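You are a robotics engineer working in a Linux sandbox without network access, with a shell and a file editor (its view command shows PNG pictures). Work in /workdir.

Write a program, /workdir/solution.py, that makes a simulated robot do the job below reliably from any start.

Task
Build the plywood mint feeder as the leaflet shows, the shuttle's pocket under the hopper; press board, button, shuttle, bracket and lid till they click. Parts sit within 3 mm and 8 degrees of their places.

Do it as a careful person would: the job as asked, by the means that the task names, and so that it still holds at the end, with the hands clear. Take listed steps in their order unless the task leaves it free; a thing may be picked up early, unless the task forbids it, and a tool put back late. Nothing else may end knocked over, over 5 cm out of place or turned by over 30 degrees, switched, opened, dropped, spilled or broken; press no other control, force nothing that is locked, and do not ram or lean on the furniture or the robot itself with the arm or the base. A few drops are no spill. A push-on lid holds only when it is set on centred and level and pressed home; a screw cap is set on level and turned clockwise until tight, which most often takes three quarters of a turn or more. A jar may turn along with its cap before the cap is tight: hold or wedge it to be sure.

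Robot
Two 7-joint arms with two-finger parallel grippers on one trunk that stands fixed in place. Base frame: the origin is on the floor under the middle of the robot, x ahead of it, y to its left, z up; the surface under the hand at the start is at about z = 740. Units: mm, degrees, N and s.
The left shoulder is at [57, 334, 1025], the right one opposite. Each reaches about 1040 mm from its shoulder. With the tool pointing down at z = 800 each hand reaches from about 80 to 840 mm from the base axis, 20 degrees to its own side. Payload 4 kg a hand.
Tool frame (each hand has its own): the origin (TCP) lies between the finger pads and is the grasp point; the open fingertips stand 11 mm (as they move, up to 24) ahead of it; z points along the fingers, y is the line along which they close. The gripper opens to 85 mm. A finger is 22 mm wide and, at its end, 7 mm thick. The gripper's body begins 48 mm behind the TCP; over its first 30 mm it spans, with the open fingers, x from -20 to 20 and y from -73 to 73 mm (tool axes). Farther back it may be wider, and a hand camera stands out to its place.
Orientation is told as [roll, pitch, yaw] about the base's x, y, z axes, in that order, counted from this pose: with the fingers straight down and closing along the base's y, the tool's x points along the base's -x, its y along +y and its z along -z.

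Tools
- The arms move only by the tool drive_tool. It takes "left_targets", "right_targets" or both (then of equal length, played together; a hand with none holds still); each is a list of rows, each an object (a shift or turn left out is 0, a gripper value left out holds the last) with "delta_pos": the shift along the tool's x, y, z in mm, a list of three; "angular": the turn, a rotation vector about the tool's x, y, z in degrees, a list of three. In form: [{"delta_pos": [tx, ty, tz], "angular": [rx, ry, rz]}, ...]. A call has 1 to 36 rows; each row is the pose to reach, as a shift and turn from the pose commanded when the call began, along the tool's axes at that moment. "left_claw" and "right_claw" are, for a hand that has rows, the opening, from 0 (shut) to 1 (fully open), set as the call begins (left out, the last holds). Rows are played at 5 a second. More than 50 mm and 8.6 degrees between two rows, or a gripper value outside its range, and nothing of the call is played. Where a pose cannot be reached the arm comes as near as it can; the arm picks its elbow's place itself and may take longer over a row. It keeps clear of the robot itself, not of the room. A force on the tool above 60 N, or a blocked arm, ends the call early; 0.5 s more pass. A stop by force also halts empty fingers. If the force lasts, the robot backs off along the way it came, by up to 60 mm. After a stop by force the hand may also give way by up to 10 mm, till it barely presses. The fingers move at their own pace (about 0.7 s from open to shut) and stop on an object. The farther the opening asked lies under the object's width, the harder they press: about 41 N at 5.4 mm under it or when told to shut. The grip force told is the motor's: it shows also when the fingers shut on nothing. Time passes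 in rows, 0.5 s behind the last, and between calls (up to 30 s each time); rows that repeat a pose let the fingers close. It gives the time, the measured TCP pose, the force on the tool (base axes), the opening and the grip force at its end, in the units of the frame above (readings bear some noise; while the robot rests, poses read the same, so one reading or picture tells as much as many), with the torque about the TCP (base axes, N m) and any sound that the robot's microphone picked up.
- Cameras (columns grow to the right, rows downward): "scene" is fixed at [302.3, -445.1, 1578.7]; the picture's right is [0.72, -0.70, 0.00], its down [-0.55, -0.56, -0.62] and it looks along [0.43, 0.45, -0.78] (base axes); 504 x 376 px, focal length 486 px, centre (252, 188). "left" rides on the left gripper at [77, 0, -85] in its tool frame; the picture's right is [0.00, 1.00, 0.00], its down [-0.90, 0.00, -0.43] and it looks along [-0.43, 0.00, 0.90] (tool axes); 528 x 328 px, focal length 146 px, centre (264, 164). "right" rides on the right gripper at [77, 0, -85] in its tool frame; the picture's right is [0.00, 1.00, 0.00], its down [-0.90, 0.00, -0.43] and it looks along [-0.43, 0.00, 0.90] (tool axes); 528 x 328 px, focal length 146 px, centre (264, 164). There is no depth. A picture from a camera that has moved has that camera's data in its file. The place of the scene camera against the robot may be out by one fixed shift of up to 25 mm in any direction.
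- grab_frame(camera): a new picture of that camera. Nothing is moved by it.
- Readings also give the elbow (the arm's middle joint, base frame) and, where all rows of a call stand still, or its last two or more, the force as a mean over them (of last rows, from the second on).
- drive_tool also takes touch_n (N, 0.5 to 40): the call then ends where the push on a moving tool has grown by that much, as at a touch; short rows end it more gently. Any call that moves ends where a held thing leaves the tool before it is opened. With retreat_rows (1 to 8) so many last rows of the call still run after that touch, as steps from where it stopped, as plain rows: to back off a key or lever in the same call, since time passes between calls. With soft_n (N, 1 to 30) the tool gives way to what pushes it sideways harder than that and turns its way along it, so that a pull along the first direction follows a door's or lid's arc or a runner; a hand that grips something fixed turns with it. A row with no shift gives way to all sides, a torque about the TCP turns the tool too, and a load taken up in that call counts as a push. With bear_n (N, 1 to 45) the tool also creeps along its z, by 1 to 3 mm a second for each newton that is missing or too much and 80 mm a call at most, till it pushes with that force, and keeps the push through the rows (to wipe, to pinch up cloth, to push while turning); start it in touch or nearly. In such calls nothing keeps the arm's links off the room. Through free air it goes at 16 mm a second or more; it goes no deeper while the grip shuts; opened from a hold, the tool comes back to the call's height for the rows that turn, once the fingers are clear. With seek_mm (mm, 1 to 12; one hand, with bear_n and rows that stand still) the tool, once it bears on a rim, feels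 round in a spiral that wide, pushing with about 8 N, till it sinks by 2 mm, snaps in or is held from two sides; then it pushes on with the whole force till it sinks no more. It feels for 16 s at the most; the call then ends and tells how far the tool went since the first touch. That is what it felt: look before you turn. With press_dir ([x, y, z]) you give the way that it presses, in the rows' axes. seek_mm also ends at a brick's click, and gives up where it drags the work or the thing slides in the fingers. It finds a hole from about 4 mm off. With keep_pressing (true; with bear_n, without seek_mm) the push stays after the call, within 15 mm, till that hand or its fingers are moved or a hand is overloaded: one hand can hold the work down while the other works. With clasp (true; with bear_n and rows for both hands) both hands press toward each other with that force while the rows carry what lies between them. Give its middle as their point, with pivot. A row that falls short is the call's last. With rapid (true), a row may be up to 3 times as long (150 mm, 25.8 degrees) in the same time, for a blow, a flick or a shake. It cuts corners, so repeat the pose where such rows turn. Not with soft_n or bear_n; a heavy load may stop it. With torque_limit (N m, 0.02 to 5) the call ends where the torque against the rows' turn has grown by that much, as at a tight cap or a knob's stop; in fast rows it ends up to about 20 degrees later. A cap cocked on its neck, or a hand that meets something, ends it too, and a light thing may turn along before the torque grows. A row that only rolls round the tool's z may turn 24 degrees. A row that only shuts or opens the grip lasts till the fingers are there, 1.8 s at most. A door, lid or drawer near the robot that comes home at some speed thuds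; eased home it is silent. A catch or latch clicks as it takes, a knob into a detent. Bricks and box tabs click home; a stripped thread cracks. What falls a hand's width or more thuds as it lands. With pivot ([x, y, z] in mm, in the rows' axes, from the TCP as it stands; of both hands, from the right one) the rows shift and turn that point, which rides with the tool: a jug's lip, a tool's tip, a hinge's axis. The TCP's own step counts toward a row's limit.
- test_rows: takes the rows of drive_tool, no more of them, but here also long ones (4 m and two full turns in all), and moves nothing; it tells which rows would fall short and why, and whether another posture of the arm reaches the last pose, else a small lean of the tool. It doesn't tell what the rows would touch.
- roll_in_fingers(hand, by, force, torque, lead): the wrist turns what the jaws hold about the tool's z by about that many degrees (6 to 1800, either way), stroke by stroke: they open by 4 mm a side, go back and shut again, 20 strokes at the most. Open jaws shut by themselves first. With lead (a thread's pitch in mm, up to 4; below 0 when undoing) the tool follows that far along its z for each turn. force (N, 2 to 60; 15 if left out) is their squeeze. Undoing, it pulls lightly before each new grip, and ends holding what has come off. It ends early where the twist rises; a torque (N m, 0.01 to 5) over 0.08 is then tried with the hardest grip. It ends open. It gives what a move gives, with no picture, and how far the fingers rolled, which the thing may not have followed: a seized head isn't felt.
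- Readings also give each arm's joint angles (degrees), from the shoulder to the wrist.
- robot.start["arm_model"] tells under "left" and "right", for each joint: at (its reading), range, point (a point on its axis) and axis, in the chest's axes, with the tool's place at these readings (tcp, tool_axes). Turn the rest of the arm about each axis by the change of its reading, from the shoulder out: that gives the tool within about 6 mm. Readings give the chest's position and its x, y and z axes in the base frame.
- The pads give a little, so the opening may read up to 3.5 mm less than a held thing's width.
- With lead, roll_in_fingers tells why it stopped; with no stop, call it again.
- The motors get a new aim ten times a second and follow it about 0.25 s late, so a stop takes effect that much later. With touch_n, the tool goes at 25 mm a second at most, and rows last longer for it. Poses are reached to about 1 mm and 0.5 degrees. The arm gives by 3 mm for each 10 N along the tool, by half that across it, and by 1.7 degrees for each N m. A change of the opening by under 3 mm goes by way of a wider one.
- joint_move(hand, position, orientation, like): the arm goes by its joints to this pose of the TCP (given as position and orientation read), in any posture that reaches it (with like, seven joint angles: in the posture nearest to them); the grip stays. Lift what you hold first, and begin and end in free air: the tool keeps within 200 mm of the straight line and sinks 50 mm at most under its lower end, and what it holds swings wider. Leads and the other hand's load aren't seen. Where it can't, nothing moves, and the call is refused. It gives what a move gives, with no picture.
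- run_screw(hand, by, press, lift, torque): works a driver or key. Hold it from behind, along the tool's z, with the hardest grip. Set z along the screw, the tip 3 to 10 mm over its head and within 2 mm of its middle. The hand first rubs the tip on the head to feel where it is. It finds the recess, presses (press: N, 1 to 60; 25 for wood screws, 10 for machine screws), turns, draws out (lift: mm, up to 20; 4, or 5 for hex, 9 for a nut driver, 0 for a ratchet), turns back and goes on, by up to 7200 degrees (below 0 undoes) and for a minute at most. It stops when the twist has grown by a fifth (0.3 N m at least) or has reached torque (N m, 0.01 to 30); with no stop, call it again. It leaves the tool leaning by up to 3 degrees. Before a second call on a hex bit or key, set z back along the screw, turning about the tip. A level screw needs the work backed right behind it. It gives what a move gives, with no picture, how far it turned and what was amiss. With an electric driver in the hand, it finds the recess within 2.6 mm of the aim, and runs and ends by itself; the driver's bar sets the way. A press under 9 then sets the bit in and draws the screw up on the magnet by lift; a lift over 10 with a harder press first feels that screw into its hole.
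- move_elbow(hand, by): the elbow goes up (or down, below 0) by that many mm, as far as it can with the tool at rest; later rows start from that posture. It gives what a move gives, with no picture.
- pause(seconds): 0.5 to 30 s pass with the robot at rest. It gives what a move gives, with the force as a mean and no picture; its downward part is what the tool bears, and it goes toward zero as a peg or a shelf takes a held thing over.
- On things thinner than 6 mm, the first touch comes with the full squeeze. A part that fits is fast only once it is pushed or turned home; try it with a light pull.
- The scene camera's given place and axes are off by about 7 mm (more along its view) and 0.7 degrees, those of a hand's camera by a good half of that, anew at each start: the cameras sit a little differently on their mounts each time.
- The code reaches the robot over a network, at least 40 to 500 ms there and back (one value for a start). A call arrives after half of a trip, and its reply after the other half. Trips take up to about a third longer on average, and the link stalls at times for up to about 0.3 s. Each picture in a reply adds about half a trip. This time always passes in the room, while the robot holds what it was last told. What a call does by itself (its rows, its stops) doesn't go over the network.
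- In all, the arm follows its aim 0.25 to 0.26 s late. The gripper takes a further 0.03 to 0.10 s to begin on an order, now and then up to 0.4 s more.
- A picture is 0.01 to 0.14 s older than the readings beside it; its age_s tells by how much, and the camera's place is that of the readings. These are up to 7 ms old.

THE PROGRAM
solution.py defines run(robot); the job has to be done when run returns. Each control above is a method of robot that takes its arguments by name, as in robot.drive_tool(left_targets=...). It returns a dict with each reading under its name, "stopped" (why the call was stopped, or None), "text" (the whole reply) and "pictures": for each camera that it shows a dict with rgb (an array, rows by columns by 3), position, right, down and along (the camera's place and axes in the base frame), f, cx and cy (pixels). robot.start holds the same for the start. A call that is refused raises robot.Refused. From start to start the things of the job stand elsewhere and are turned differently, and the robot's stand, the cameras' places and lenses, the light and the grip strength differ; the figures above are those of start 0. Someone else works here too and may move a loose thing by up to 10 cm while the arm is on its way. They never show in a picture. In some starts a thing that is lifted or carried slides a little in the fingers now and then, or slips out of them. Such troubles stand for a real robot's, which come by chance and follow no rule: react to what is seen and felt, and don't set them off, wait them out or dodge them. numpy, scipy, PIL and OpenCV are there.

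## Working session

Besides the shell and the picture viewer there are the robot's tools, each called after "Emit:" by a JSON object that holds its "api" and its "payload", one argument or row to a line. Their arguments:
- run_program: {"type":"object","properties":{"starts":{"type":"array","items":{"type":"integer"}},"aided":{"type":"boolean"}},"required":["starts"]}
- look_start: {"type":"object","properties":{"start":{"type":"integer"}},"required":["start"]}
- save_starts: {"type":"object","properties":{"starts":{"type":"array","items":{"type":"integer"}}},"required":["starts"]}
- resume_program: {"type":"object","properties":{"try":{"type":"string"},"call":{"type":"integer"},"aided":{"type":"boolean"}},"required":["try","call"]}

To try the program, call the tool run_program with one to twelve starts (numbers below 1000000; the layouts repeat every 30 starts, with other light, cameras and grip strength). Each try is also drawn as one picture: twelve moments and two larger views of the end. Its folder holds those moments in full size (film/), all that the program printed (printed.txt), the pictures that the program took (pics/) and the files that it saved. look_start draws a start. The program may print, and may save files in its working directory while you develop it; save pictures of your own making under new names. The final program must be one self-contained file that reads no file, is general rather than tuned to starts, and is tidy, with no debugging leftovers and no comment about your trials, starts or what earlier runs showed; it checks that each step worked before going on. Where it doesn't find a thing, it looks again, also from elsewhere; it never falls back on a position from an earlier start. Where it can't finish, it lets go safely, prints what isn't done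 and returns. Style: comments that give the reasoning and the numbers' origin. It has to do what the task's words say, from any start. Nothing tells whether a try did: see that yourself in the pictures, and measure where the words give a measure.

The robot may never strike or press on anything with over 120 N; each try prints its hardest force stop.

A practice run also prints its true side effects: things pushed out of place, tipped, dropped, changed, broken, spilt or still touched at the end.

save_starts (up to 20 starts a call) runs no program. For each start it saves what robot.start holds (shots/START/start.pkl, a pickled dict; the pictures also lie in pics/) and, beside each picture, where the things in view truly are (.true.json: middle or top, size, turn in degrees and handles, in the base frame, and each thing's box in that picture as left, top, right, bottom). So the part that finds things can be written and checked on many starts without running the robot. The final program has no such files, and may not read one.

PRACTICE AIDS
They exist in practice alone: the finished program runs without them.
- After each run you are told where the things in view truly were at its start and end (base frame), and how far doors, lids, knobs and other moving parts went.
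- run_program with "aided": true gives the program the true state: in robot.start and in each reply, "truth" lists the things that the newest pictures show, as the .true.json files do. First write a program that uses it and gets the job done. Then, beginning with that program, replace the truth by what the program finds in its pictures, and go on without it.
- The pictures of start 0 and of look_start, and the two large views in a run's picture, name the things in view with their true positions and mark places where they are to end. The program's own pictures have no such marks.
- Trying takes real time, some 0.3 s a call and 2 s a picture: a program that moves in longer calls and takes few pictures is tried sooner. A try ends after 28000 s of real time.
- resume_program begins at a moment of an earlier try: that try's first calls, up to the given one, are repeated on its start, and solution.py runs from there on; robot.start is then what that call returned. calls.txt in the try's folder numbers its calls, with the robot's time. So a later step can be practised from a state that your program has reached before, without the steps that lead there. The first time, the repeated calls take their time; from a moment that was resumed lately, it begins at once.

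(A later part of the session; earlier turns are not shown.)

```bash
cd /workdir && cat src/d_search.py src/e_arm.py
```

```text
# ---------------------------------------------------------------------------
# Finding things
# ---------------------------------------------------------------------------

TABLE = 740.0  # the height of the mat, from the robot's data sheet
CELL = 4.0  # of the maps of the table, which cover all that the arms reach
MAP_X, MAP_Y = np.meshgrid(np.arange(120, 1160, CELL), np.arange(-760, 760, CELL), indexing="ij")


def cell_of(points):
    rows = np.clip(np.round((points[..., 0] - MAP_X[0, 0]) / CELL), 0, MAP_X.shape[0] - 1)
    columns = np.clip(np.round((points[..., 1] - MAP_Y[0, 0]) / CELL), 0, MAP_X.shape[1] - 1)
    return rows.astype(int), columns.astype(int)


class Thing:
    """A kind of thing at a pose; the pose is None while it is not known."""

    def __init__(self, kind):
        self.kind, self.pose, self.seat, self.lost = kind, None, None, True

    @property
    def body(self):
        return self.kind.shape, self.pose

    @property
    def middle(self):
        return apply(self.pose, self.kind.shape.centre)


def bodies(things):
    return [thing.body for thing in things]


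@functools.lru_cache(64)
def height_of(shape, pose_bytes):
    eye = np.array([600.0, 0.0, 1e6])  # so far up that its rays are as good as plumb
    rays = unit(np.stack([MAP_X, MAP_Y, np.full(MAP_X.shape, TABLE)], -1).reshape(-1, 3) - eye)
    far = cast([(shape, np.frombuffer(pose_bytes).reshape(4, 4))], eye, rays)[0]
    return np.float32(np.maximum(eye[2] + rays[:, 2] * far, TABLE)).reshape(MAP_X.shape)


def height_map(things):
    heights = np.full(MAP_X.shape, TABLE, np.float32)
    for thing in things:
        heights = np.maximum(heights, height_of(thing.kind.shape, thing.pose.tobytes()))
    return heights


def colour_map(material, views, masks, heights):
    """How much the views agree that this material is at that height over each cell."""
    points = np.stack([MAP_X, MAP_Y, heights + 0 * MAP_X], -1)
    total, weights = 0.0, 0.03  # a tenth of what a view from 270 mm weighs
    for view, mask in zip(views, masks):
        pixels = view.project(points)
        weight = view.sample(mask, pixels) * (view.focal / np.linalg.norm(points - view.pose[:3, 3], axis=2)) ** 2
        total, weights = total + weight * view.sample(view.shares[material], pixels), weights + weight
    return total / weights


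def mat_area(views):
    """The cells of the mat, without a rim of 12 mm. Nothing beyond it belongs to the job."""
    green = colour_map(MAT, views, [view.unclaimed([]) for view in views], TABLE) > 0.4
    labels, count = ndimage.label(ndimage.binary_opening(green, iterations=3))
    area = np.zeros(MAP_X.shape, np.uint8)
    if count:
        largest = labels == 1 + np.argmax(np.bincount(labels.ravel())[1:])
        cv2.fillConvexPoly(area, cv2.convexHull(np.int32(np.argwhere(largest)[:, ::-1])), 1)
    return ndimage.binary_erosion(area, iterations=3)


def best_views(views, masks, point, radius, count):
    """The views that show the most of a ball there, and in the most detail."""
    ball = point + 0.6 * radius * np.r_[np.eye(3)[:2], -np.eye(3)[:2], np.zeros((1, 3))]
    worth = [view.sample(mask, view.project(ball)[None]).mean() / np.linalg.norm(point - view.pose[:3, 3])
             for view, mask in zip(views, masks)]
    return [k for k in np.argsort(worth)[::-1][:count] if worth[k] > 0]


class Patch:
    """A small, coarse cut-out of a view, in which a drawn shape is slid over its colours."""

    def __init__(self, view, mask, point, kind, slides):
        self.view, self.kind = view, kind
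        centre = view.project(point)
        ball = point + kind.shape.radius * unit(np.array(list(itertools.product((-1, 0, 1), repeat=3))))
        half = np.clip(np.abs(view.project(ball) - centre).max(), 4, 400)
        step = max(1.0, half / 18)
        moves = np.clip((view.project(point + slides) - centre) / step, -30, 30)
        inner = int(half / step) + 3
        spare = int(np.abs(moves).max()) + 2
        self.moves = moves + spare
        grid = centre + step * np.mgrid[-inner - spare:inner + spare + 1, -inner - spare:inner + spare + 1].T
        self.rays = view.rays(grid[spare:-spare, spare:-spare].reshape(-1, 2))
        self.side = 2 * inner + 1

        def cut(image):
            return view.sample(cv2.blur(image, (round(step), round(step))), grid)

        self.mask = cut(mask)
        self.colours = {material: cut(view.shares[material] * mask)
                        for solid in kind.shape.solids for material in set(solid.materials)}

    def score(self, pose):
        """For each slide: the area whose colour fits, less that which doesn't and less the thing's
        own colour in a band around it. Also the whole area."""
        _, _, material, owner = cast([(self.kind.shape, pose)], self.view.pose[:3, 3], self.rays)
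        material, inside = material.reshape(self.side, -1), np.uint8(owner == 0).reshape(self.side, -1)
        band = cv2.dilate(inside, np.ones((7, 7), np.uint8)) - cv2.dilate(inside, np.ones((3, 3), np.uint8))
        total = -0.5 * cv2.matchTemplate(self.mask, np.float32(inside), cv2.TM_CCORR)
        for each, colour in self.colours.items():
            stencil = 1.5 * inside * (material == each) - 0.7 * band * (each == self.kind.colour)
            total += cv2.matchTemplate(colour, np.float32(stencil), cv2.TM_CCORR)
        return self.view.sample(total, self.moves[None])[0], inside.sum()


def doubt_of(kind, pose, place, loose=False):
    """How far a pose may be out. What lies plainly as it was laid out has only three freedoms."""
    plain = not loose and lean(pose) < 1.5 and kind not in (DECK, BRACKET, WALL)
    spin = kind.folds > 0 or not plain
    return np.array([place, place, 0, 0, 0, 2.0 * place * spin] if plain else
                    [place, place, 0.7 * place, 1.5 * place, 1.5 * place, 2.0 * place])


def merit(scores):
    """One figure for what `match` gives. Right poses get over 0.4 in a close view."""
    edges, colours = scores
    return edges * (0.4 + 0.6 * colours)


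def refit(kind, pose, views, things, loose, doubt=4):
    """The pose near this one that the views bear out best, and its merit."""
    pose = fit(kind.shape, pose, views, doubt_of(kind, pose, doubt, loose), bodies(things),
               [max(2, share * doubt) for share in (2, 1.5, 1, 0.7, 0, 0)])
    return pose, merit(match(kind.shape, pose, views, bodies(things)))


def find_leaflet(views, area):
    """The leaflet is the largest pale patch on the mat, and its foot is that patch's long near edge."""
    pale = (colour_map(WHITE, views, [view.unclaimed([]) for view in views], TABLE) > 0.3) & area
    labels, count = ndimage.label(ndimage.binary_opening(ndimage.binary_closing(pale, iterations=2)))
    sizes = np.bincount(labels.ravel())[1:]
    if not count or sizes.max() * CELL ** 2 < 100 ** 2:
        return None
    cells = np.c_[MAP_X.ravel(), MAP_Y.ravel(), np.zeros(MAP_X.size)][labels.ravel() == 1 + sizes.argmax()]
    options = []
    for yaw in range(-150, -29, 2):
        across, back, _ = apply(turn(z=-yaw), cells).T
        front = np.percentile(back, 0.5)
        foot = across[back < front + 20]
        middle = np.percentile(foot, [2, 98]).mean()
        options.append((len(foot), turn(z=yaw) @ shift(middle, front - LEAFLET.shape.low[1], TABLE)))
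    pose = max(options, key=lambda option: option[0])[1]
    return fit(LEAFLET.shape, pose, views, (10, 10, 0, 0, 0, 3), reaches=(8, 5, 3))


def search(kind, views, things, area, fallen=False):
    """The pose in the area that the views bear out best, and its merit; the things are known."""
    shape, others = kind.shape, bodies(things)
    masks = [view.unclaimed(things) for view in views]
    ground = ndimage.grey_opening(height_map(things), size=5) if fallen else np.full(MAP_X.shape, TABLE)
    marked = [solid.centre for solid in shape.solids if kind.colour in solid.materials]
    levels = [marked[0][2]] + [6.0] * fallen
    signs = np.max([ndimage.gaussian_filter(colour_map(kind.colour, views, masks, ground + level) * area,
                                            min(0.35 * shape.radius, 50) / CELL) for level in levels], axis=0)
    peaks = np.argwhere((signs == ndimage.maximum_filter(signs, size=5)) & (signs > 0.25 * signs.max()) & (signs > 0.01))
    peaks = sorted(map(tuple, peaks), key=lambda cell: -signs[cell])[:4]
    span = np.linspace(-1, 1, 21) * max(14, 0.5 * shape.radius)
    slides = np.stack(np.meshgrid(span, span, [0.0]), -1).reshape(-1, 3)
    guesses = []
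    for cell in peaks:
        seed = np.array([MAP_X[cell], MAP_Y[cell], ground[cell] + shape.centre[2]])
        chosen = best_views(views, masks, seed, shape.radius, 4)
        patches = [Patch(views[k], masks[k], seed, kind, slides) for k in chosen]
        for rest in (kind.rests + kind.falls if fallen else kind.rests) if patches else ():
            level = lean(rest) < 1 or lean(rest) > 179
            for yaw in range(0, 1 if level and not kind.folds else 360 // kind.folds if level else 360, 12):
                pose = shift(z=ground[cell]) @ turn(z=yaw) @ rest
                pose[:2, 3] += seed[:2] - apply(pose, shape.centre)[:2]
                scores, areas = zip(*[patch.score(pose) for patch in patches])
                scores = np.sum(scores, axis=0) / (sum(areas) + 10)
                guesses.append((scores.max(), shift(*slides[scores.argmax()]) @ pose))
    tried, best = [], (None, 0.0)
    for score, pose in sorted(guesses, key=lambda guess: -guess[0]):
        if len(tried) == (8 if fallen else 5) or score < 0.02:
            break
        if any(gap(pose, other)[0] < 0.4 * shape.radius and gap(pose, other)[1] < 18 for other in tried):
            continue
        tried.append(pose)
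        near = [views[k] for k in best_views(views, masks, apply(pose, shape.centre), shape.radius, 6)]
        if near:
            wide = max(3.0, min(9.0, 0.12 * shape.radius * near[0].scale(apply(pose, shape.centre))))
            pose = fit(shape, pose, near, doubt_of(kind, pose, 6, fallen), others,
                       (wide, wide, 0.7 * wide, 3, 2, 2))
            worth = merit(match(shape, pose, near, others))
            best = max(best, (pose, worth), key=lambda pair: pair[1])
    return best


# ---------------------------------------------------------------------------
# The arms
# ---------------------------------------------------------------------------

UPPER_ARM, FOREARM, HAND_LENGTH = 421.0, 314.5, 309.5  # as the robot's arm model gives them


class Trouble(Exception):
    """A move or a step that did not go as meant."""


def clearance(points, things):
    """How near the points come to the things or the table; 30 mm stands for anything farther."""
    least = min(30.0, points[:, 2].min() - TABLE + 2)  # the table's height is sure, the rest to 2 mm
    low, high = points.min(0), points.max(0)
    for thing in things:
        shape = thing.kind.shape
        if np.linalg.norm(np.clip(thing.middle, low, high) - thing.middle) < shape.radius + least:
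            local = apply(inv(thing.pose), points)
            local = local[((local > shape.low - 30) & (local < shape.high + 30)).all(1)]
            if len(local):
                least = min(least, shape.depth_of(local).min())
    return least


@functools.lru_cache(None)
def hand_points(opening):
    return np.r_[hand_shape(min(opening, 85)).skin, WRIST.skin[::2]]


def turned_apart(pose):
    """The tool's orientation as a tilt (a rotation vector) on top of a yaw."""
    tilt = swing(-UP, pose[:3, 2])
    return rotvec(tilt), heading(inv(tilt) @ pose @ TOOL_DOWN)


def glide(a, b, laps):
    """Poses from a to b that turn about the vertical the short way, plus so many whole turns."""
    (tilt_a, yaw_a), (tilt_b, yaw_b) = turned_apart(a), turned_apart(b)
    spin = wrap(yaw_b - yaw_a) + 360 * laps
    count = math.ceil(max(gap(a, b)[0] / 30, (abs(spin) + np.linalg.norm(tilt_b - tilt_a)) / 7.5, 1))
    return [shift(*(a[:3, 3] + share * (b - a)[:3, 3])) @ turn(*(tilt_a + share * (tilt_b - tilt_a)))
            @ turn(z=yaw_a + share * spin) @ TOOL_DOWN for share in np.linspace(0, 1, count + 1)]


class Arm:
    """One arm with its hand and camera.

    `held` is the thing in the hand, `grip` its pose in the tool's frame and `width` the opening on
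    it. `seen` is that pose as the hand's camera makes it out, to compare later pictures with.
    """

    def __init__(self, robot, side):
        self.robot, self.side, self.sign = robot, side, 1 if side == "left" else -1
        self.shoulder = np.array([60.0, 330.0 * self.sign, 1025.0])
        self.parking = self.own(420, 470, 1060, 60)
        self.lens, self.clicks = Lens(), 0
        self.held = self.grip = self.width = self.seen = None
        self.note(robot.start)
        self.mount = inv(self.pose) @ picture_pose(robot.start["pictures"][side])

    def own(self, x, y, z, yaw, tilt=0.0):
        """A pose that is given for the left arm, mirrored to this one's side."""
        return shift(x, y * self.sign, z) @ turn(z=yaw * self.sign) @ turn(y=-tilt) @ TOOL_DOWN

    def note(self, reply):
        self.pose = shift(*reply[self.side + "_position"])
        self.pose[:3, :3] = Rotation.from_euler("xyz", reply[self.side + "_orientation"], True).as_matrix()
        self.pose = self.pose @ TOOL_DOWN
        self.opening, self.joints = reply[self.side + "_opening"], reply[self.side + "_joint angles"]
        self.force = np.array(reply[self.side + "_contact_force"])
        if self.held:
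            self.held.pose = self.pose @ self.grip
        return reply

    def call(self, control, **arguments):
        """Also keeps count of the joints that are heard to snap home, less those that pop out."""
        try:
            reply = getattr(self.robot, control)(**arguments)
        except self.robot.Refused as refusal:
            raise Trouble(str(refusal)) from refusal
        heard = reply.get("heard") or ""
        self.clicks += heard.count("snap") - heard.count("pop")
        dbg_call(control, reply)  #D
        return reply

    @property
    def load(self):
        """Points on the held thing, in the tool's frame."""
        return apply(self.grip, self.held.kind.shape.skin[::3]) if self.held else None

    def look(self):
        picture = self.call("grab_frame", camera=self.side)["pictures"][self.side]
        return View(picture, self.lens, picture_pose(picture) @ inv(self.mount), self.opening)

    # --- What the arm can reach ---

    def posture(self, pose):
        """The wrist's place and its three angles, with the elbow at its highest."""
        wrist = pose[:3, 3] - HAND_LENGTH * pose[:3, 2]
        span, along = np.linalg.norm(wrist - self.shoulder), unit(wrist - self.shoulder)
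        over = unit(UP - along * along[2])
        bend = math.acos(np.clip((span ** 2 + FOREARM ** 2 - UPPER_ARM ** 2) / (2 * span * FOREARM), -1, 1))
        forearm = math.cos(bend) * along - math.sin(bend) * over
        under = -math.sin(bend) * along - math.cos(bend) * over
        x, y, z = forearm @ pose[:3, :3]
        aside = math.atan2(pose[:3, 2] @ np.cross(forearm, under), pose[:3, 2] @ under)
        return wrist, span, *np.degrees([aside, math.acos(np.clip(z, -1, 1)), -self.sign * math.atan2(y, x)])

    def strain(self, pose):
        """How much of its room the arm uses up at this pose: over 1, the pose is ruled out.

        The bounds keep off the stretched arm (735 mm), the straight wrist, the joints' stops (175,
        117 and 175 degrees), the other arm's parking place and whatever stands beside the mat.
        """
        wrist, span, fifth, sixth, seventh = self.posture(pose)
        across = self.sign * np.array([wrist[1], pose[1, 3]])
        return max(abs(span - 520) / 198, abs(fifth) / 130, abs(sixth - 64) / 48, abs(seventh) / 160,
                   *np.abs(across - 180) / 390, (620 - wrist[0]) / 440)

    def route(self, start, end, things, load=None):
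        """Poses that go up, across and down again, or None.

        The way across is 20 mm over whatever is under the hand and its load (points in the tool's
        frame), so that a part that slips has not far to fall. The leaflet is too tall for that: where
        it is in the way, the hand first draws back from it.
        """
        points = np.r_[hand_points(round(self.opening))[::6], hand_points(20)[::6], np.zeros((0, 3)) if load is None else load]
        tall = [thing for thing in things if thing.kind is LEAFLET]
        floor = ndimage.grey_dilation(height_map([thing for thing in things if thing not in tall]), size=9) + 20
        backs = [shift(*(unit((self.shoulder - pose[:3, 3]) * (1, 0.5, 0)) * 130)) @ pose for pose in (start, end)]
        for stops in ([start, end], [start, backs[1], end], [start, backs[0], end], [start, *backs, end]):
            poses = []
            for a, b in zip(stops, stops[1:]):
                ways = [glide(a, b, laps) for laps in (0, -1, 1)]
                poses += min(ways, key=lambda way: np.abs(np.unwrap([self.posture(pose)[4] for pose in way],
                                                                    period=360)).max().round())[bool(poses):]
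            placed = np.array([apply(pose, points) for pose in poses])
            heights = np.array([pose[2, 3] for pose in poses])
            heights += np.maximum(0, (floor[cell_of(placed)] - placed[..., 2]).max(1))
            if load is None:  # what it is on its way to may have been moved into its path
                heights = np.maximum(heights, min(end[2, 3], TABLE + 180))
            # The arm cuts corners, so it climbs early and sinks late, and never dips between two humps.
            heights = ndimage.maximum_filter1d(heights, 3) if np.ptp(heights) < 150 else heights
            heights = np.minimum(np.maximum.accumulate(heights), np.maximum.accumulate(heights[::-1])[::-1])
            poses = [shift(z=height - pose[2, 3]) @ pose for pose, height in zip(poses, heights)]
            worst = max(1.0, self.strain(start), self.strain(end)) + 0.05
            nearest = min(10, *[clearance(apply(pose, points), tall) - 1 for pose in (start, end)])
            if all(self.strain(pose) < worst and clearance(apply(pose, points), tall) > nearest for pose in poses):
                return [poses[0], *poses, poses[-1], end, end]
        return None

    # --- Moves ---

    def drive(self, poses, opening=None, **options):
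        """One call. Rows count from the pose as it was read, so that errors don't add up."""
        rows = [{"delta_pos": step[:3, 3].tolist(), "angular": rotvec(step).tolist()}
                for step in inv(self.pose) @ np.array(poses)]
        if opening is not None:
            options[self.side + "_claw"] = float(np.clip(opening / 85, 0, 1))
        reply = self.note(self.call("drive_tool", **{self.side + "_targets": rows}, **options))
        dbg_reply(self, reply, options, poses[-1])  #D
        if self.held and (self.opening < 2 or "left the tool" in (reply["stopped"] or "")):
            self.held.lost, self.held = True, None
            raise Trouble("the part left the fingers")
        return reply

    def follow(self, poses, stride=45.0, **options):
        """Goes through the poses in rows of `stride` mm and 8 degrees at most. Gives the last reply."""
        poses = list(poses)
        while True:
            rows = [self.pose]
            while poses and len(rows) <= 20:  # so that a call turns by less than half a turn
                distance, angle = gap(rows[-1], poses[0])
                count = math.ceil(max(distance / stride, angle / 8, 1e-3))
                rows.append(between(rows[-1], poses.pop(0) if count == 1 else poses[0], 1 / count))
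            reply = self.drive(rows[1:], **options)
            if reply["stopped"] and "touch_n" in options:
                return reply
            distance, angle = gap(self.pose, rows[-1])
            if reply["stopped"] or distance > 25 or angle > 5:
                raise Trouble(reply["stopped"] or f"the {self.side} hand fell short")
            if not poses:
                return reply

    def travel(self, target, things, opening=None):
        """Goes to the target without touching the things; the fingers open on the way up."""
        poses = self.route(self.pose, target, [thing for thing in things if thing is not self.held], self.load)
        if poses is None:
            raise Trouble(f"the {self.side} hand has no free way")
        if gap(self.pose, poses[0])[0] > 5:
            self.follow(poses[:2], 20 if self.held else 30)
        self.follow(poses[1:], 30 if self.held else 45, opening=opening)

    def fingers(self, opening):
        self.drive([self.pose], opening)

    def press(self, force, seconds, **options):
        """Creeps straight down till it bears with that force."""
        return self.drive([self.pose] * round(5 * seconds), bear_n=force,
                          press_dir=(-self.pose[2, :3]).tolist(), **options)

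    def settle(self, target, within, pivot=(0, 0, 0)):
        """Brings a point of the tool over its place at the target, unless it touches something.

        Each move ends some 0.5 mm astray and one under 0.7 mm is not made, so it tries a few times,
        going up and down by turns.
        """
        for _ in range(7):
            off = apply(target, pivot) - apply(self.pose, pivot)
            if np.linalg.norm(off[:2]) < within and abs(off[2]) < 2.5 and gap(self.pose, target)[1] < 0.7:
                return
            goal = shift(z=(0 if np.linalg.norm(off) > 1.2 else 1.2 if off[2] > 0 else -1.2)) @ target
            feel = {"touch_n": 5} if off[2] < -3 else {}
            if self.follow([goal, goal], 5 if feel else 20, **feel)["stopped"]:
                return
```

```bash
cd /workdir && cat src/f_plan.py
```

```text
# ---------------------------------------------------------------------------
# Choosing grips and places
# ---------------------------------------------------------------------------

TAKE_PLAY, LEAVE_PLAY = 14, 8  # how much wider than a part the fingers are before and after


def twins(kind):
    """The turns about its z that leave a thing the same."""
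    return [turn(z=angle) for angle in range(0, 360, 360 // kind.folds if kind.folds else 15)]


class Grasp:
    """A pinch taken along a line, with the tool tilted about that line away from the part's z."""

    def __init__(self, pinch, line, tilt):
        self.pinch, self.tilt = pinch, tilt
        self.frame = shift(*pinch.middle)
        self.frame[:3, :3] = np.c_[np.cross(line, -UP), line, -UP]
        self.frame = self.frame @ turn(y=tilt)

    def askew(self, pose):
        """Whether the line slopes by over 6 degrees: a hand rolled that far meets the table first."""
        return abs((pose @ self.frame)[2, 1]) > 0.1

    def tool(self, pose):
        """The tool's pose for the part's.

        On a sloping line the fingers close level, and reach past its lower end. Tilted pads reach
        down with a corner, which goes next to the pinch's middle and no deeper than the fingertips
        would. The fingers stay 1 mm over the table.
        """
        tool, depth, half = pose @ self.frame, self.pinch.depth, self.pinch.width / 2
        if self.askew(pose):
            line = tool[:3, 1]
            tool = shift(*tool[:3, 3] - half * abs(line[2]) * UP) @ swing(line, unit(line * (1, 1, 0))) \
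                @ shift(*-tool[:3, 3]) @ tool
        tip, middle = tip_reach(2 * half - 2), tool[2, 3]
        tool = tool @ shift(max(0, 11 - depth) * np.clip(2 * tool[2, 0], -1, 1), 0, depth - tip)
        lowest = apply(tool, [(x, y * (half + 11), tip) for x in (-11, 11) for y in (-1, 1)])[:, 2]
        rise = max(0, middle - depth - lowest.reshape(2, 2).mean(1).min(), TABLE + 1 - lowest.min())
        return shift(z=rise) @ tool


def grasps(kind, pose):
    """The grasps whose line is about level and whose tool comes from above."""
    for pinch in kind.pinches:
        if pinch.line is not None:
            lines = [pinch.line, -pinch.line]
        else:
            level = heading(inv(pose)) if lean(pose) < 5 else math.degrees(math.atan2(pose[2, 1], pose[2, 0]))
            lines = [turn(z=level + angle)[:3, 0] for angle in range(0, 360, 15)]
        for line in lines:
            if abs(pose[2, :3] @ line) < (0.55 if pinch.line is not None else 0.1):
                options = [Grasp(pinch, line, tilt) for tilt in range(-165, 181, 15)]
                yield from (grasp for grasp in options if (pose @ grasp.frame)[2, 2] < -0.35)


def pose_cost(arm, tool, opening, things):
    """What speaks against the hand coming straight down to this pose; infinite if it can't."""
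    strain = max(arm.strain(tool), arm.strain(shift(z=70) @ tool))
    if strain > 1:
        return np.inf
    points = apply(tool, hand_points(round(opening)))
    room = clearance(points, things)
    if room > 1:
        sweep = np.concatenate([points[k::3] + UP * rise for k, rise in zip((0, 1, 2, 0, 1, 2), (6, 14, 25, 40, 60, 85))])
        room = min(room, clearance(sweep, things))
    return strain ** 4 + 4 / room + (lean(tool @ TOOL_DOWN) / 45) ** 2 if room > 1 else np.inf


class Move:
    """A thing is to be taken by an arm with a grasp, and brought to the pose `goal`."""

    def __init__(self, arm, thing, grasp, goal, cost):
        self.arm, self.thing, self.grasp, self.goal, self.cost = arm, thing, grasp, goal, cost


def takes(arms, thing, things):
    """The ways in which the thing can be taken, the best first."""
    found = []
    for grasp, arm in itertools.product(grasps(thing.kind, thing.pose), arms):
        cost = pose_cost(arm, grasp.tool(thing.pose), grasp.pinch.width + TAKE_PLAY, things)
        cost += 1.5 * (not grasp.pinch.good) + grasp.askew(thing.pose)
        found.append(Move(arm, thing, grasp, None, cost))
    return sorted((move for move in found if move.cost < np.inf), key=lambda move: move.cost)


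def best_move(moves, goals, things, tries=150):
    """The best pair of a way to take the thing and one of the goals, which come with their costs."""
    pairs = []
    for move, (cost, goal) in itertools.product(moves, goals):
        take = move.grasp.tool(move.thing.pose)
        put = goal @ inv(move.thing.pose) @ take
        strain = move.arm.strain(put)
        if strain <= 1:
            spin = abs(move.arm.posture(put)[4] - move.arm.posture(take)[4])
            pairs.append((move.cost + cost + spin / 400, strain ** 4, move, goal, take, put))
    options, known = [], {}
    for cost, _, move, goal, take, put in sorted(pairs, key=lambda pair: pair[0] + pair[1]):
        others = [thing for thing in things if thing is not move.thing]
        key = (move.arm, move.grasp.pinch, put.round(1).tobytes())
        if key not in known:
            if len(known) >= tries and options:
                break
            known[key] = pose_cost(move.arm, put, move.grasp.pinch.width + LEAVE_PLAY, others)
        if known[key] < np.inf:
            options.append((cost + known[key], move, goal, take, put, others))
    for cost, move, goal, take, put, others in sorted(options, key=lambda option: option[0])[:40]:
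        load = apply(inv(take) @ move.thing.pose, move.thing.kind.shape.skin[::3])
        if move.arm.route(take, put, others, load) and move.arm.route(move.arm.parking, take, things):
            return Move(move.arm, move.thing, move.grasp, goal, cost)
    return None


def room_map(things, area):
    """For each cell, how far it is from the mat's rim and from the things. Tall ones count as 40 mm
    wider all round, since the hand's body has to pass them."""
    heights = height_map(things)
    low = ndimage.distance_transform_edt(area & (heights < TABLE + 1))
    tall = ndimage.distance_transform_edt(heights < TABLE + 40)
    return np.minimum(low * CELL, tall * CELL - 40)


def handy(arms, point):
    """How easily the arms' upright hands get there, as the worse one's strain."""
    costs = []
    for arm in arms:
        yaw = math.degrees(math.atan2(*(point - arm.shoulder)[1::-1]))
        costs.append(arm.strain(shift(*point) @ turn(z=yaw + 180) @ TOOL_DOWN))
    return max(costs)


def base_places(arms, base, things, area):
    """Free places for the base at which both hands reach all of the feeder, with their costs."""
    room = room_map([thing for thing in things if thing is not base], area)
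    inside = np.mgrid[-95:96:10, -70:71:10, 0:1].reshape(3, -1).T
    marks = [(-76, 34, 130), (76, 34, 130), (-38, -36, 90), (52, -36, 90), (22, 30, 230)]
    poses = [shift(x, y, TABLE) @ turn(z=yaw) for x in range(360, 601, 20) for y in range(-140, 141, 20)
             for yaw in range(0, 360, 30)]
    places = []
    for pose in [base.pose, *poses]:
        free = room[cell_of(apply(pose, inside))].min()
        if free > 6:
            strain = max(handy(arms, point) for point in apply(pose, marks))
            distance, angle = gap(pose, base.pose)
            if strain < 0.97:
                places.append((2 * strain ** 6 + 20 / min(free, 50) + distance / 400 + angle / 180, pose))
    return sorted(places, key=lambda place: place[0])


def spare_places(arms, thing, rest, things, area):
    """Free places to set a thing down in this attitude, from which one of the arms takes it easily."""
    room = room_map([other for other in things if other is not thing], area)
    size = np.linalg.norm((thing.kind.shape.high - thing.kind.shape.low)[:2]) / 2
    spots = []
    for x, y in itertools.product(range(300, 761, 20), range(-500, 501, 20)):
        point = np.array([x, y, TABLE + 60])
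        free = room[cell_of(point)] - size
        strain = min(handy([arm], point) for arm in arms)
        if free > 12 and strain < 0.93:
            spots.append((strain ** 6 + 30 / min(free, 60) + np.linalg.norm(point - thing.middle) / 400, point))
    chosen = []
    for cost, point in sorted(spots, key=lambda spot: spot[0]):
        if len(chosen) < 14 and all(np.linalg.norm(point - other) > 70 for _, other in chosen):
            chosen.append((cost, point))
    shape = thing.kind.shape
    centred = shift(*-apply(rest, shape.centre)[:2], -apply(rest, shape.corners)[:, 2].min()) @ rest
    return [(cost, shift(*point[:2], TABLE) @ turn(z=yaw) @ centred) for cost, point in chosen
            for yaw in range(0, 360, 30)]


def best_drop(arm, goals, things):
    """The best of the goals, which come with their costs, for the thing that the arm holds."""
    others, options = [thing for thing in things if thing is not arm.held], []
    for cost, goal in goals:
        tool = goal @ inv(arm.grip)
        cost += pose_cost(arm, tool, arm.width + LEAVE_PLAY, others)
        options.append((cost + abs(arm.posture(tool)[4] - arm.posture(arm.pose)[4]) / 400, goal))
    for cost, goal in sorted(options, key=lambda option: option[0])[:40]:
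        if cost < np.inf and arm.route(arm.pose, goal @ inv(arm.grip), others, arm.load):
            return goal
    return None


def prod_pose(arms, point, things):
    """An arm and a pose at which its shut fingertips are on that point, or None."""
    options = []
    for arm, yaw, tilt in itertools.product(arms, range(0, 360, 15), (0, 10, 20)):
        tool = shift(*point) @ turn(z=yaw) @ turn(y=tilt) @ TOOL_DOWN @ shift(z=-tip_reach(0))
        options.append((pose_cost(arm, shift(z=10) @ tool, 0, things) + gap(arm.pose, tool)[0] / 1000, arm, tool))
    cost, arm, tool = min(options, key=lambda option: option[0])
    return (arm, tool) if cost < np.inf else None
```

```bash
cd /workdir && cat src/g_job.py
```

```text
# ---------------------------------------------------------------------------
# The job
# ---------------------------------------------------------------------------

class Step:
    """A part's seat in the base's frame, and how far it is pushed in from its first touch.

    A part that has to click comes with the point of it at which it can be pressed home. `host` is
    the part whose play it has to follow.
    """

    def __init__(self, kind, seat, depth, click_point=None, host=None):
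        self.kind, self.seat, self.depth = kind, shift(*seat), depth
        self.click_point, self.host, self.part = click_point, host, None


def leaflet_steps():
    bracket = Step(BRACKET, (22, 30, 79), 8, (38, 0, 20))
    return [Step(BOARD, (-38, -36, 19), 4, (0, 0, 4)), Step(BUTTON, (52, -36, 15), 10, (0, 0, 23)),
            Step(CUP, (-31, 22, 15), 2), Step(SERVO, (5.5, 53, 49), 10),
            Step(WALL, (-76, 34, 4), 11), Step(WALL, (76, 34, 4), 11), Step(DECK, (0, 34, 73), 10),
            Step(SHUTTLE, (0, 53, 79.6), 4, (-2, 2, 17.6)), bracket,
            Step(TUBE, (22, 30, 87.5), 13, host=bracket), Step(LID, (22, 30, 163.5), 9, (0, 0, 11.8), bracket)]


# Where the hands look from (x, y, z, yaw, tilt): over the leaflet's top, then lower for the detail.
HIGH_STATIONS = ((450, 120, 1080, 0, 0), (540, 150, 1060, 5, 30), (500, 380, 1080, 60, 0), (600, 330, 1060, 45, 25))
LOW_STATIONS = ((600, 350, 920, 90), (610, 200, 920, 135), (450, 330, 920, 180), (450, 80, 920, 90))
SEARCH_ORDER = (BASE, DECK, WALL, WALL, RACK, BOARD, STAND, CUP, TUBE, SHUTTLE, BRACKET, BUTTON, LID, SERVO, PAD)
# Where a part is tried, beside its seat: there twice, then on a ring as wide as the seats' lead-ins.
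FEELING = [(0, 0), (0, 0), *circle(1.7, corners=6)[[0, 3, 1, 4, 2, 5]]]
FOUND = 0.3  # wrong poses get a merit of 0.27 at most


def top_of(thing):
    return apply(thing.pose, thing.kind.shape.corners)[:, 2].max()


def over(thing, tool, opening):
    """The tool's pose, lifted till the fingers are 22 mm over the thing."""
    return shift(z=top_of(thing) + 22 - apply(tool, hand_points(round(opening)))[:, 2].min()) @ tool


class Job:
    def __init__(self, robot):
        self.arms = [Arm(robot, "left"), Arm(robot, "right")]
        self.kit = [Thing(kind) for kind in (LEAFLET, *SEARCH_ORDER)]
        self.leaflet, self.base = self.kit[:2]
        self.steps, self.area = leaflet_steps(), None

    @property
    def things(self):
        """Those whose places are known."""
        return [thing for thing in self.kit if not thing.lost and not (thing.seat is not None and self.base.lost)]

    @property
    def holder(self):
        return next((arm for arm in self.arms if arm.held), None)

    def others(self, thing):
        return [other for other in self.things if other is not thing]

    def go(self, arm, target, opening=None):
        for other in self.arms:
            if other is not arm and gap(other.pose, other.parking)[0] > 30:
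                other.travel(other.parking, self.things)
        arm.travel(target, self.things, opening)

    def put(self, thing, pose):
        """Notes where a thing is. The base takes along what is built on it."""
        thing.pose, thing.lost = pose, False
        for part in self.kit if thing is self.base else ():
            if part.seat is not None:
                part.pose = pose @ part.seat

    # --- Finding things ---

    def get_ready(self):
        """Lifts the hands over everything, and brings each arm into the posture that the plans assume."""
        for arm in self.arms:
            arm.follow([shift(-30, 0, 1100 - arm.pose[2, 3]) @ arm.pose], opening=85)
        for arm in self.arms:
            if arm.joints[1] < 0 or arm.joints[6] < 0:
                arm.note(arm.call("joint_move", hand=arm.side, position=[400, 300 * arm.sign, 1100],
                                  orientation=[0, 0, 45 * arm.sign], like=[-20, 22, -45, 90, 15, 80, 110]))
            arm.follow([arm.parking])

    def look_from(self, stations):
        """A view from each (arm, pose) that there is a way to."""
        views = []
        for arm, pose in stations:
            if self.holder in (arm, None) and arm.route(arm.pose, pose, self.others(arm.held), arm.load):
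                self.go(arm, pose, None if arm.held else 85)
                views.append(arm.look())
        return views

    def survey(self):
        """Looks over the whole mat, learns how the cameras sit and finds the kit."""
        views = []
        for stations, arms in ((HIGH_STATIONS, self.arms), (LOW_STATIONS, self.arms[::-1])):
            views += self.look_from([(arm, arm.own(*station)) for arm in arms for station in stations])
            self.area = mat_area(views)
            pose = find_leaflet(views, self.area)
            if pose is not None:
                self.put(self.leaflet, pose)
        for thing in self.kit[1:]:
            pose, worth = search(thing.kind, views, self.things, self.area)
            dbg(f"found {thing.kind.name} {worth:.2f}")  #D
            # Until the base has shown the cameras' errors, nothing fits well.
            if worth > (FOUND if thing.kind.pinches and thing is not self.base else FOUND / 2):
                self.put(thing, pose)
                if thing is self.base:
                    calibrate([thing], [(4, 4, 0, 0, 0, 2)], views, (8, 6, 5, 4, 3, 3, 2, 2))
        sharp = [thing for thing in self.things if thing.kind not in (LEAFLET, TUBE, STAND, PAD)]
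        calibrate(sharp, [doubt_of(thing.kind, thing.pose, 3) for thing in sharp], views, (3, 2, 2))

    def safe_height(self, arm):
        """The TCP's height at which the hand and its load pass over the feeder and any loose part."""
        top = max([TABLE + TUBE.shape.high[2]] + [top_of(thing) for thing in self.kit if thing.seat is not None])
        return top + 30 + max(24, arm.load[:, 2].max() if arm.held else 0)

    def stations_round(self, point):
        """Three poses from which the nearer hand sees that place."""
        arm = self.holder or self.arms[int(point[1] < 0)]
        way = (point - arm.shoulder) * (1, 1, 0)
        place = arm.shoulder + unit(way) * np.clip(np.linalg.norm(way), 380, 610)
        ahead = math.degrees(math.atan2(way[1], way[0])) + 180
        return [(arm, shift(*place[:2], self.safe_height(arm) + 20) @ turn(z=ahead + side) @ TOOL_DOWN)
                for side in (-115, 0, 115)]

    def near(self, point, radius):
        return self.area & (np.hypot(MAP_X - point[0], MAP_Y - point[1]) < radius)

    def find_again(self, thing):
        """Looks for a lost thing: round its last place, then over the whole mat."""
        wide = [(arm, arm.own(x, y, max(z, self.safe_height(arm)), *angles))
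                for arm in self.arms for x, y, z, *angles in LOW_STATIONS + HIGH_STATIONS[1::2]]
        rounds = [(wide, self.area)]
        if thing.pose is not None:
            rounds.insert(0, (self.stations_round(thing.middle), self.near(thing.middle, 200)))
        views, things = [], self.others(self.holder and self.holder.held)
        for stations, area in rounds:
            views += self.look_from(stations)
            options = [search(thing.kind, views, things, area)]
            if thing.pose is not None:
                options.append(refit(thing.kind, thing.pose, views[:3], things, thing is not self.base))
            if max(worth for _, worth in options) < 0.6 and thing is not self.base:
                options.append(search(thing.kind, views, things, area, fallen=True))
            pose, worth = max(options, key=lambda option: option[1])
            dbg(f"find again {thing.kind.name} {[round(float(w), 2) for _, w in options]} {None if pose is None else (pose[:3, 3], round(heading(pose)), round(lean(pose)))} {dbg_off(thing.kind, pose)}")  #D
            for view in views[-3:]:  #D
                dbg_view(self, view, "again", [] if pose is None else [(thing.kind.shape, pose)], bodies(self.things))  #D
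            if worth > FOUND:
                return self.put(thing, pose)
        raise Trouble(f"the {thing.kind.name} was not found")

    def confirm(self, thing, view):
        """Fits a loose thing anew in a close view; gives how far it is from where it was thought to be.

        Some things look much the same after a half turn, and any may have been moved by 10 cm.
        """
        shape, others, options = thing.kind.shape, bodies(self.others(thing)), []
        for angle in (0, 180) if thing.kind in (BOARD, SERVO, DECK) else (0,):
            pose = thing.pose @ shift(*shape.centre) @ turn(z=angle) @ shift(*-shape.centre)
            pose = fit(shape, pose, [view], doubt_of(thing.kind, pose, 3) * (1, 1, 0.1, 0.5, 0.5, 1), others)
            options.append((pose, merit(match(shape, pose, [view], others))))
        pose, worth = max(options, key=lambda option: option[1])
        moved = worth < 0.55 and search(thing.kind, [view], self.others(thing), self.near(thing.middle, 130))[1] > worth + 0.12
        dbg(f"confirm {thing.kind.name} {[round(float(o[1]), 2) for o in options]} moved {np.round(gap(pose, thing.pose), 1)} {moved} {dbg_off(thing.kind, pose)}")  #D
        dbg_view(self, view, "confirm", [(shape, pose)], others)  #D
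        if moved or worth < FOUND:
            thing.lost = True
            raise Trouble(f"the {thing.kind.name} is not where it was")
        off = gap(pose, thing.pose)
        self.put(thing, pose)
        return off

    # --- Handling ---

    def see_grip(self, arm, view, grip, doubt, reaches):
        """Fits the held thing in its hand's view; also gives how much better that fits than `grip`."""
        shape, others = arm.held.kind.shape, bodies(self.others(arm.held))
        poses = [view.tool @ grip, fit(shape, view.tool @ grip, [view], doubt, others, reaches, view.tool[:3, :3])]
        before, after = (merit(match(shape, pose, [view], others)) for pose in poses)
        dbg_grip(self, arm, view, poses, before, after)  #D
        return inv(view.tool) @ poses[1], after - before

    def track_grip(self, arm, view):
        """Follows a part that has slid or turned between the pads. Light and background alone change
        the merit by up to 0.12, so it takes more than that."""
        seen, gain = self.see_grip(arm, view, arm.seen, (3, 0, 2, 0, 5, 0), (8, 6, 4, 3, 2, 2))
        if gain > 0.18:
            print(f"The {arm.held.kind.name} has shifted in the fingers.")
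            arm.grip, arm.seen = seen @ inv(arm.seen) @ arm.grip, seen
            arm.held.pose = arm.pose @ arm.grip

    def take(self, move):
        arm, thing, grasp, pinch = move.arm, move.thing, move.grasp, move.grasp.pinch
        opening = pinch.width + TAKE_PLAY
        self.go(arm, over(thing, grasp.tool(thing.pose), opening), opening)
        if self.confirm(thing, arm.look())[1] > 90:
            raise Trouble(f"the {thing.kind.name} lies the other way round")
        tool = grasp.tool(thing.pose)
        arm.settle(shift(z=-16) @ over(thing, tool, opening), 1.2)
        for _ in range(2):
            if gap(arm.pose, tool)[0] > 1.5 and abs(arm.force[2]) < 3:
                arm.follow([tool], 4, touch_n=8)
        dbg(f"take {thing.kind.name} {arm.side} tilt {grasp.tilt} good {pinch.good} askew {grasp.askew(thing.pose)} off {(inv(tool) @ arm.pose)[:3, 3]}")  #D
        thing.lost = True  # unless all goes well, the fingers may have pushed it
        if arm.pose[2, 3] > tool[2, 3] + 3:
            raise Trouble(f"the fingers did not get round the {thing.kind.name}")
        arm.fingers(0)
        grip = inv(arm.pose) @ thing.pose
        middle, line = apply(grip, pinch.middle), grip[:3, :3] @ grasp.frame[:3, 1]
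        if not pinch.width * line[1] - 3.5 < arm.opening < pinch.width + 3:
            dbg(f"  opening {arm.opening} for {pinch.width}")  #D
            arm.fingers(opening)
            raise Trouble(f"the fingers did not close on the {thing.kind.name}")
        # The pads bring the part to their middle, and turn flat sides square to them.
        square = np.eye(4) if pinch.line is None or grasp.askew(thing.pose) else swing(line, np.array(Y_LINE))
        arm.grip = shift(middle[0], 0, middle[2]) @ square @ shift(*-middle) @ grip
        arm.held, arm.width, thing.lost = thing, arm.opening, False
        arm.seen = self.see_grip(arm, arm.look(), arm.grip, (2, 1, 0, 1, 2, 2), (4, 3, 2, 2, 2))[0]

    def let_go(self, arm):
        thing, arm.held = arm.held, None
        arm.fingers(arm.width + LEAVE_PLAY)
        arm.follow([over(thing, arm.pose, arm.opening)], 12)

    def set_down(self, arm, goal):
        thing = arm.held
        self.go(arm, shift(z=20) @ goal @ inv(arm.grip))
        self.track_grip(arm, arm.look())
        arm.settle(shift(z=6) @ goal @ inv(arm.grip), 2)
        arm.press(4, 2.4)
        dbg(f"set down {thing.kind.name} lean {lean(goal):.0f} off {(thing.pose - goal)[:3, 3]} force {arm.force}")  #D
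        thing.lost = True
        self.let_go(arm)
        self.put(thing, shift(*(thing.pose - goal)[:2, 3]) @ goal)
        self.confirm(thing, arm.look())

    def resting_places(self, thing, arms):
        """Lists of places to set a thing down, from which one of the arms takes it easily: upright,
        then lying nearer to upright than it is, and last of all just as it is."""
        kind = thing.kind
        nearer = sorted((rest for rest in kind.falls if 30 < lean(rest) < lean(thing.pose) - 30), key=lean)
        for rest in [kind.rests[0], *nearer, thing.pose]:
            goals = spare_places(arms, thing, rest, self.things, self.area)
            if any(rest is other for other in nearer):
                goals = [(cost, goal @ twin) for cost, goal in goals[:36] for twin in twins(kind)]
            yield goals

    def move_aside(self, thing, moves, arms):
        for goals in self.resting_places(thing, arms):
            for first in range(0, len(moves), 12):
                move = best_move(moves[first:first + 12], goals, self.things)
                if move:
                    self.take(move)
                    return self.set_down(move.arm, move.goal)
        raise Trouble(f"there is no way to take the {thing.kind.name}")

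    def put_away(self, arm):
        for goals in self.resting_places(arm.held, [arm]):
            goal = best_drop(arm, goals, self.things)
            if goal is not None:
                return self.set_down(arm, goal)
        raise Trouble(f"there is no place for the {arm.held.kind.name}")

    def fetch_base(self):
        """Brings the base to where both hands reach all of it, if it isn't there and there is room."""
        places = base_places(self.arms, self.base, self.things, self.area)
        if places and not any(pose is self.base.pose for _, pose in places):
            move = best_move(takes(self.arms, self.base, self.things), places[:200], self.things)
            if move:
                self.take(move)
                self.set_down(move.arm, move.goal)

    # --- Building ---

    def missing_clicks(self, more=0):
        return more + sum(step.click_point is not None and step.part is not None for step in self.steps) \
            - sum(arm.clicks for arm in self.arms)

    def track_base(self, views):
        others = bodies(self.others(self.base))
        pose = fit(BASE.shape, self.base.pose, views, (3, 3, 0, 0, 0, 2), others)
        worth = merit(match(BASE.shape, pose, views, others))
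        dbg(f"  base {worth:.2f} shift {(pose - self.base.pose)[:2, 3]} turn {wrap(heading(pose) - heading(self.base.pose)):.2f} {dbg_off(BASE, pose)}")  #D
        if worth < 0.5:  # the base is large and sharp, and gets over 0.6 in its right place
            self.base.lost = True
            raise Trouble("the base is not where it was")
        self.put(self.base, pose)

    def seats(self, step):
        """The poses in the base's frame at which the step's part is right."""
        seat = step.seat
        if step.host:
            play = step.host.part.seat @ inv(step.host.seat)
            seat = shift(*(apply(play, seat[:3, 3]) - seat[:3, 3])[:2]) @ seat
        return [seat @ twin for twin in twins(step.kind)]

    def misfit(self, step, pose):
        """How far that pose is from the step's seat, as a share of the 3 mm and 8 degrees allowed."""
        local, centre = inv(self.base.pose) @ pose, step.kind.shape.centre
        angle = min(gap(local, seat)[1] for seat in self.seats(step)) if step.kind.folds else lean(local)
        return max(np.linalg.norm(apply(local, centre) - apply(self.seats(step)[0], centre)) / 3, angle / 8)

    def insert(self, arm, step, seat, beside):
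        """Sets the held part on its seat, or that far beside it, and tells whether it went in.

        5 N seats a part that is over its place, and is too little to shove the base or to turn the part
        in the fingers. Only a part that has entered and has yet to click is pressed harder.
        """
        thing = arm.held

        def height():
            return thing.pose[2, 3] - TABLE - seat[2, 3]

        def above(rise):
            return self.base.pose @ shift(*beside, step.depth + rise) @ seat @ inv(arm.grip)

        def tell(what, reply=None):  #D
            dbg(f"  {what}: {(inv(self.base.pose @ seat) @ thing.pose)[:3, 3]} {rotvec(inv(self.base.pose @ seat) @ thing.pose)} F {arm.force} o {arm.opening} {dbg_extra(reply)}")  #D

        self.go(arm, above(16))
        view = arm.look()
        self.track_base([view])
        self.track_grip(arm, view)
        arm.settle(above(3.5), 0.5, arm.grip[:3, 3])
        tell("settled")  #D
        reply = arm.press(5, 3)
        tell("5 N", reply)  #D
        for force in (10, 18) if step.click_point else ():
            if self.missing_clicks(1) > 0 and height() < step.depth - 1.5:
                reply = arm.press(force, 1.2)
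                tell(f"{force} N", reply)  #D
        if step.click_point and self.missing_clicks(1) <= 0:
            return True
        return -4 < height() < min(2.5, step.depth / 2 + 0.5)

    def side_views(self, arm):
        """Views from where the hand is and from 90 mm beside that, which together give heights to 1 mm."""
        poses = [shift(z=rise) @ arm.pose @ shift(y=side) for rise in (15, 50, 90) for side in (-90, 90)]
        costs = [pose_cost(arm, shift(z=-12) @ pose, arm.opening, self.things) + pose[2, 3] / 50 for pose in poses]
        views = [arm.look()]
        if min(costs) < np.inf and arm.route(arm.pose, poses[np.argmin(costs)], self.things):
            self.go(arm, poses[np.argmin(costs)])
            views.append(arm.look())
        return views

    def accept(self, step, thing, pose):
        """Notes a part as built in. Its seat sets its height and keeps it level; the rest is play."""
        local = inv(self.base.pose) @ pose
        middle = apply(local, step.kind.shape.centre)
        seat = shift(z=step.seat[2, 3]) @ turn(z=heading(local) * bool(step.kind.folds))
        thing.seat = shift(*(middle - apply(seat, step.kind.shape.centre))[:2]) @ seat
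        thing.pose, thing.lost, step.part = self.base.pose @ thing.seat, False, thing

    def install(self, arm, step):
        """Puts the held part in, lets go of it and looks whether it is in its place."""
        thing = arm.held
        goal = best_drop(arm, [(0, self.base.pose @ seat) for seat in self.seats(step)], self.things)
        if goal is None:
            raise Trouble(f"the {arm.side} hand can't bring the {thing.kind.name} to its place")
        seat = inv(self.base.pose) @ goal
        if not any(self.insert(arm, step, seat, beside) for beside in FEELING):
            raise Trouble(f"the {thing.kind.name} did not go into its place")
        clicked = step.click_point and self.missing_clicks(1) <= 0
        if clicked:
            self.accept(step, thing, goal)
        self.let_go(arm)
        self.put(thing, self.base.pose @ seat)
        views = self.side_views(arm)
        self.track_base(views)
        pose, worth = refit(thing.kind, self.base.pose @ seat, views, self.others(thing), True, 1.5)
        dbg(f"  seated {thing.kind.name} {worth:.2f} misfit {self.misfit(step, pose):.2f} {(inv(self.base.pose @ seat) @ pose)[:3, 3]} {rotvec(inv(self.base.pose @ seat) @ pose)} {dbg_off(thing.kind, pose)} {dbg_off(thing.kind, self.base.pose @ seat)}")  #D
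        for view in views:  #D
            dbg_view(self, view, "seated", [(thing.kind.shape, pose)], bodies(self.others(thing)))  #D
        if worth > FOUND and self.misfit(step, pose) < 1:
            self.accept(step, thing, pose)
        elif not clicked:
            thing.lost = True
            raise Trouble(f"the {thing.kind.name} does not look right in its place")

    def press_home(self):
        """Presses on the clicking parts, the likeliest first, till as many have snapped as are built in.

        A push on the tube or the lid levers the bracket off its pegs, so that comes first and last.
        """
        steps = {step.kind: step for step in self.steps if step.part}
        for kind in (BRACKET, SHUTTLE, LID, BOARD, BUTTON, BRACKET):
            if kind in steps and self.missing_clicks() > 0:
                prod = prod_pose(self.arms, apply(steps[kind].part.pose, steps[kind].click_point), self.things)
                if prod:
                    arm, tool = prod
                    self.go(arm, shift(z=18) @ tool, 0)
                    arm.settle(shift(z=8) @ tool, 1.2)
                    for force in (4, 10):
                        if self.missing_clicks() > 0:
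                            reply = arm.press(force, 2)
                            dbg(f"prod {kind.name} {force} N {(arm.pose - tool)[:3, 3]} {arm.force} {dbg_extra(reply)}")  #D
                    arm.follow([shift(z=25) @ arm.pose], 12)
        self.arms[0].clicks += self.missing_clicks()

    def build(self, step):
        """One try at a step: the part goes into its place, or first to where it can be taken upright."""
        if self.holder:
            return self.install(self.holder, step)
        parts = [thing for thing in self.things if thing.kind is step.kind and thing.seat is None]
        for part in parts:
            if self.misfit(step, part.pose) < 1.3:  # it was lost from sight, and is in its place after all
                return self.accept(step, part, part.pose)
        # Of two walls, one that is already over the base goes first.
        parts = [part for part in parts if np.linalg.norm(part.middle - self.base.middle) < 110] or parts
        goals = [(0, self.base.pose @ seat) for seat in self.seats(step)]
        moves = sorted((move for part in parts for move in takes(self.arms, part, self.things)), key=lambda move: move.cost)
        upright = [move for move in moves if abs(move.grasp.tilt) <= 15 and not move.grasp.askew(move.thing.pose)]
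        move = best_move(upright, goals, self.things)
        if move:
            self.take(move)
            return self.install(move.arm, step)
        part = moves[0].thing if moves else parts[0]
        there = apply(goals[0][1], step.kind.pinches[0].middle)
        arms = [arm for arm in self.arms if handy([arm], there) < 1] or self.arms
        self.move_aside(part, [move for move in moves if move.thing is part], arms)

    def recover(self):
        """Lifts the hands after trouble, puts down what they hold and finds what is lost."""
        for arm in self.arms:
            if arm.pose[2, 3] < self.safe_height(arm):
                arm.follow([shift(z=self.safe_height(arm) - arm.pose[2, 3]) @ arm.pose], 15)
        if self.base.lost:
            self.find_again(self.base)
        elif self.holder:
            self.put_away(self.holder)
        for thing in self.kit:
            if thing.lost and thing.kind.pinches:
                self.find_again(thing)

    def persist(self, done, action):
        troubled = False
        for _ in range(12):
            try:
                if troubled or any(thing.lost and thing.kind.pinches for thing in self.kit):
                    self.recover()
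                troubled = False
                action()
                if done():
                    return
            except Trouble as trouble:
                print(f"Trying again: {trouble}.")
                dbg(f"TROUBLE {trouble}")  #D
                troubled = True
        raise Trouble("too many tries have failed")


def run(robot):
    job = Job(robot)
    dbg_start(job)  #D
    try:
        job.get_ready()
        job.survey()
        job.persist(lambda: True, job.fetch_base)
        for step in job.steps:
            job.persist(lambda: step.part, lambda: job.build(step))
            job.persist(lambda: True, job.press_home)
    except Trouble as trouble:
        print(f"Giving up: {trouble}.")
    for arm in job.arms:
        arm.travel(arm.parking, job.things)
    dbg_final(job)  #D
```

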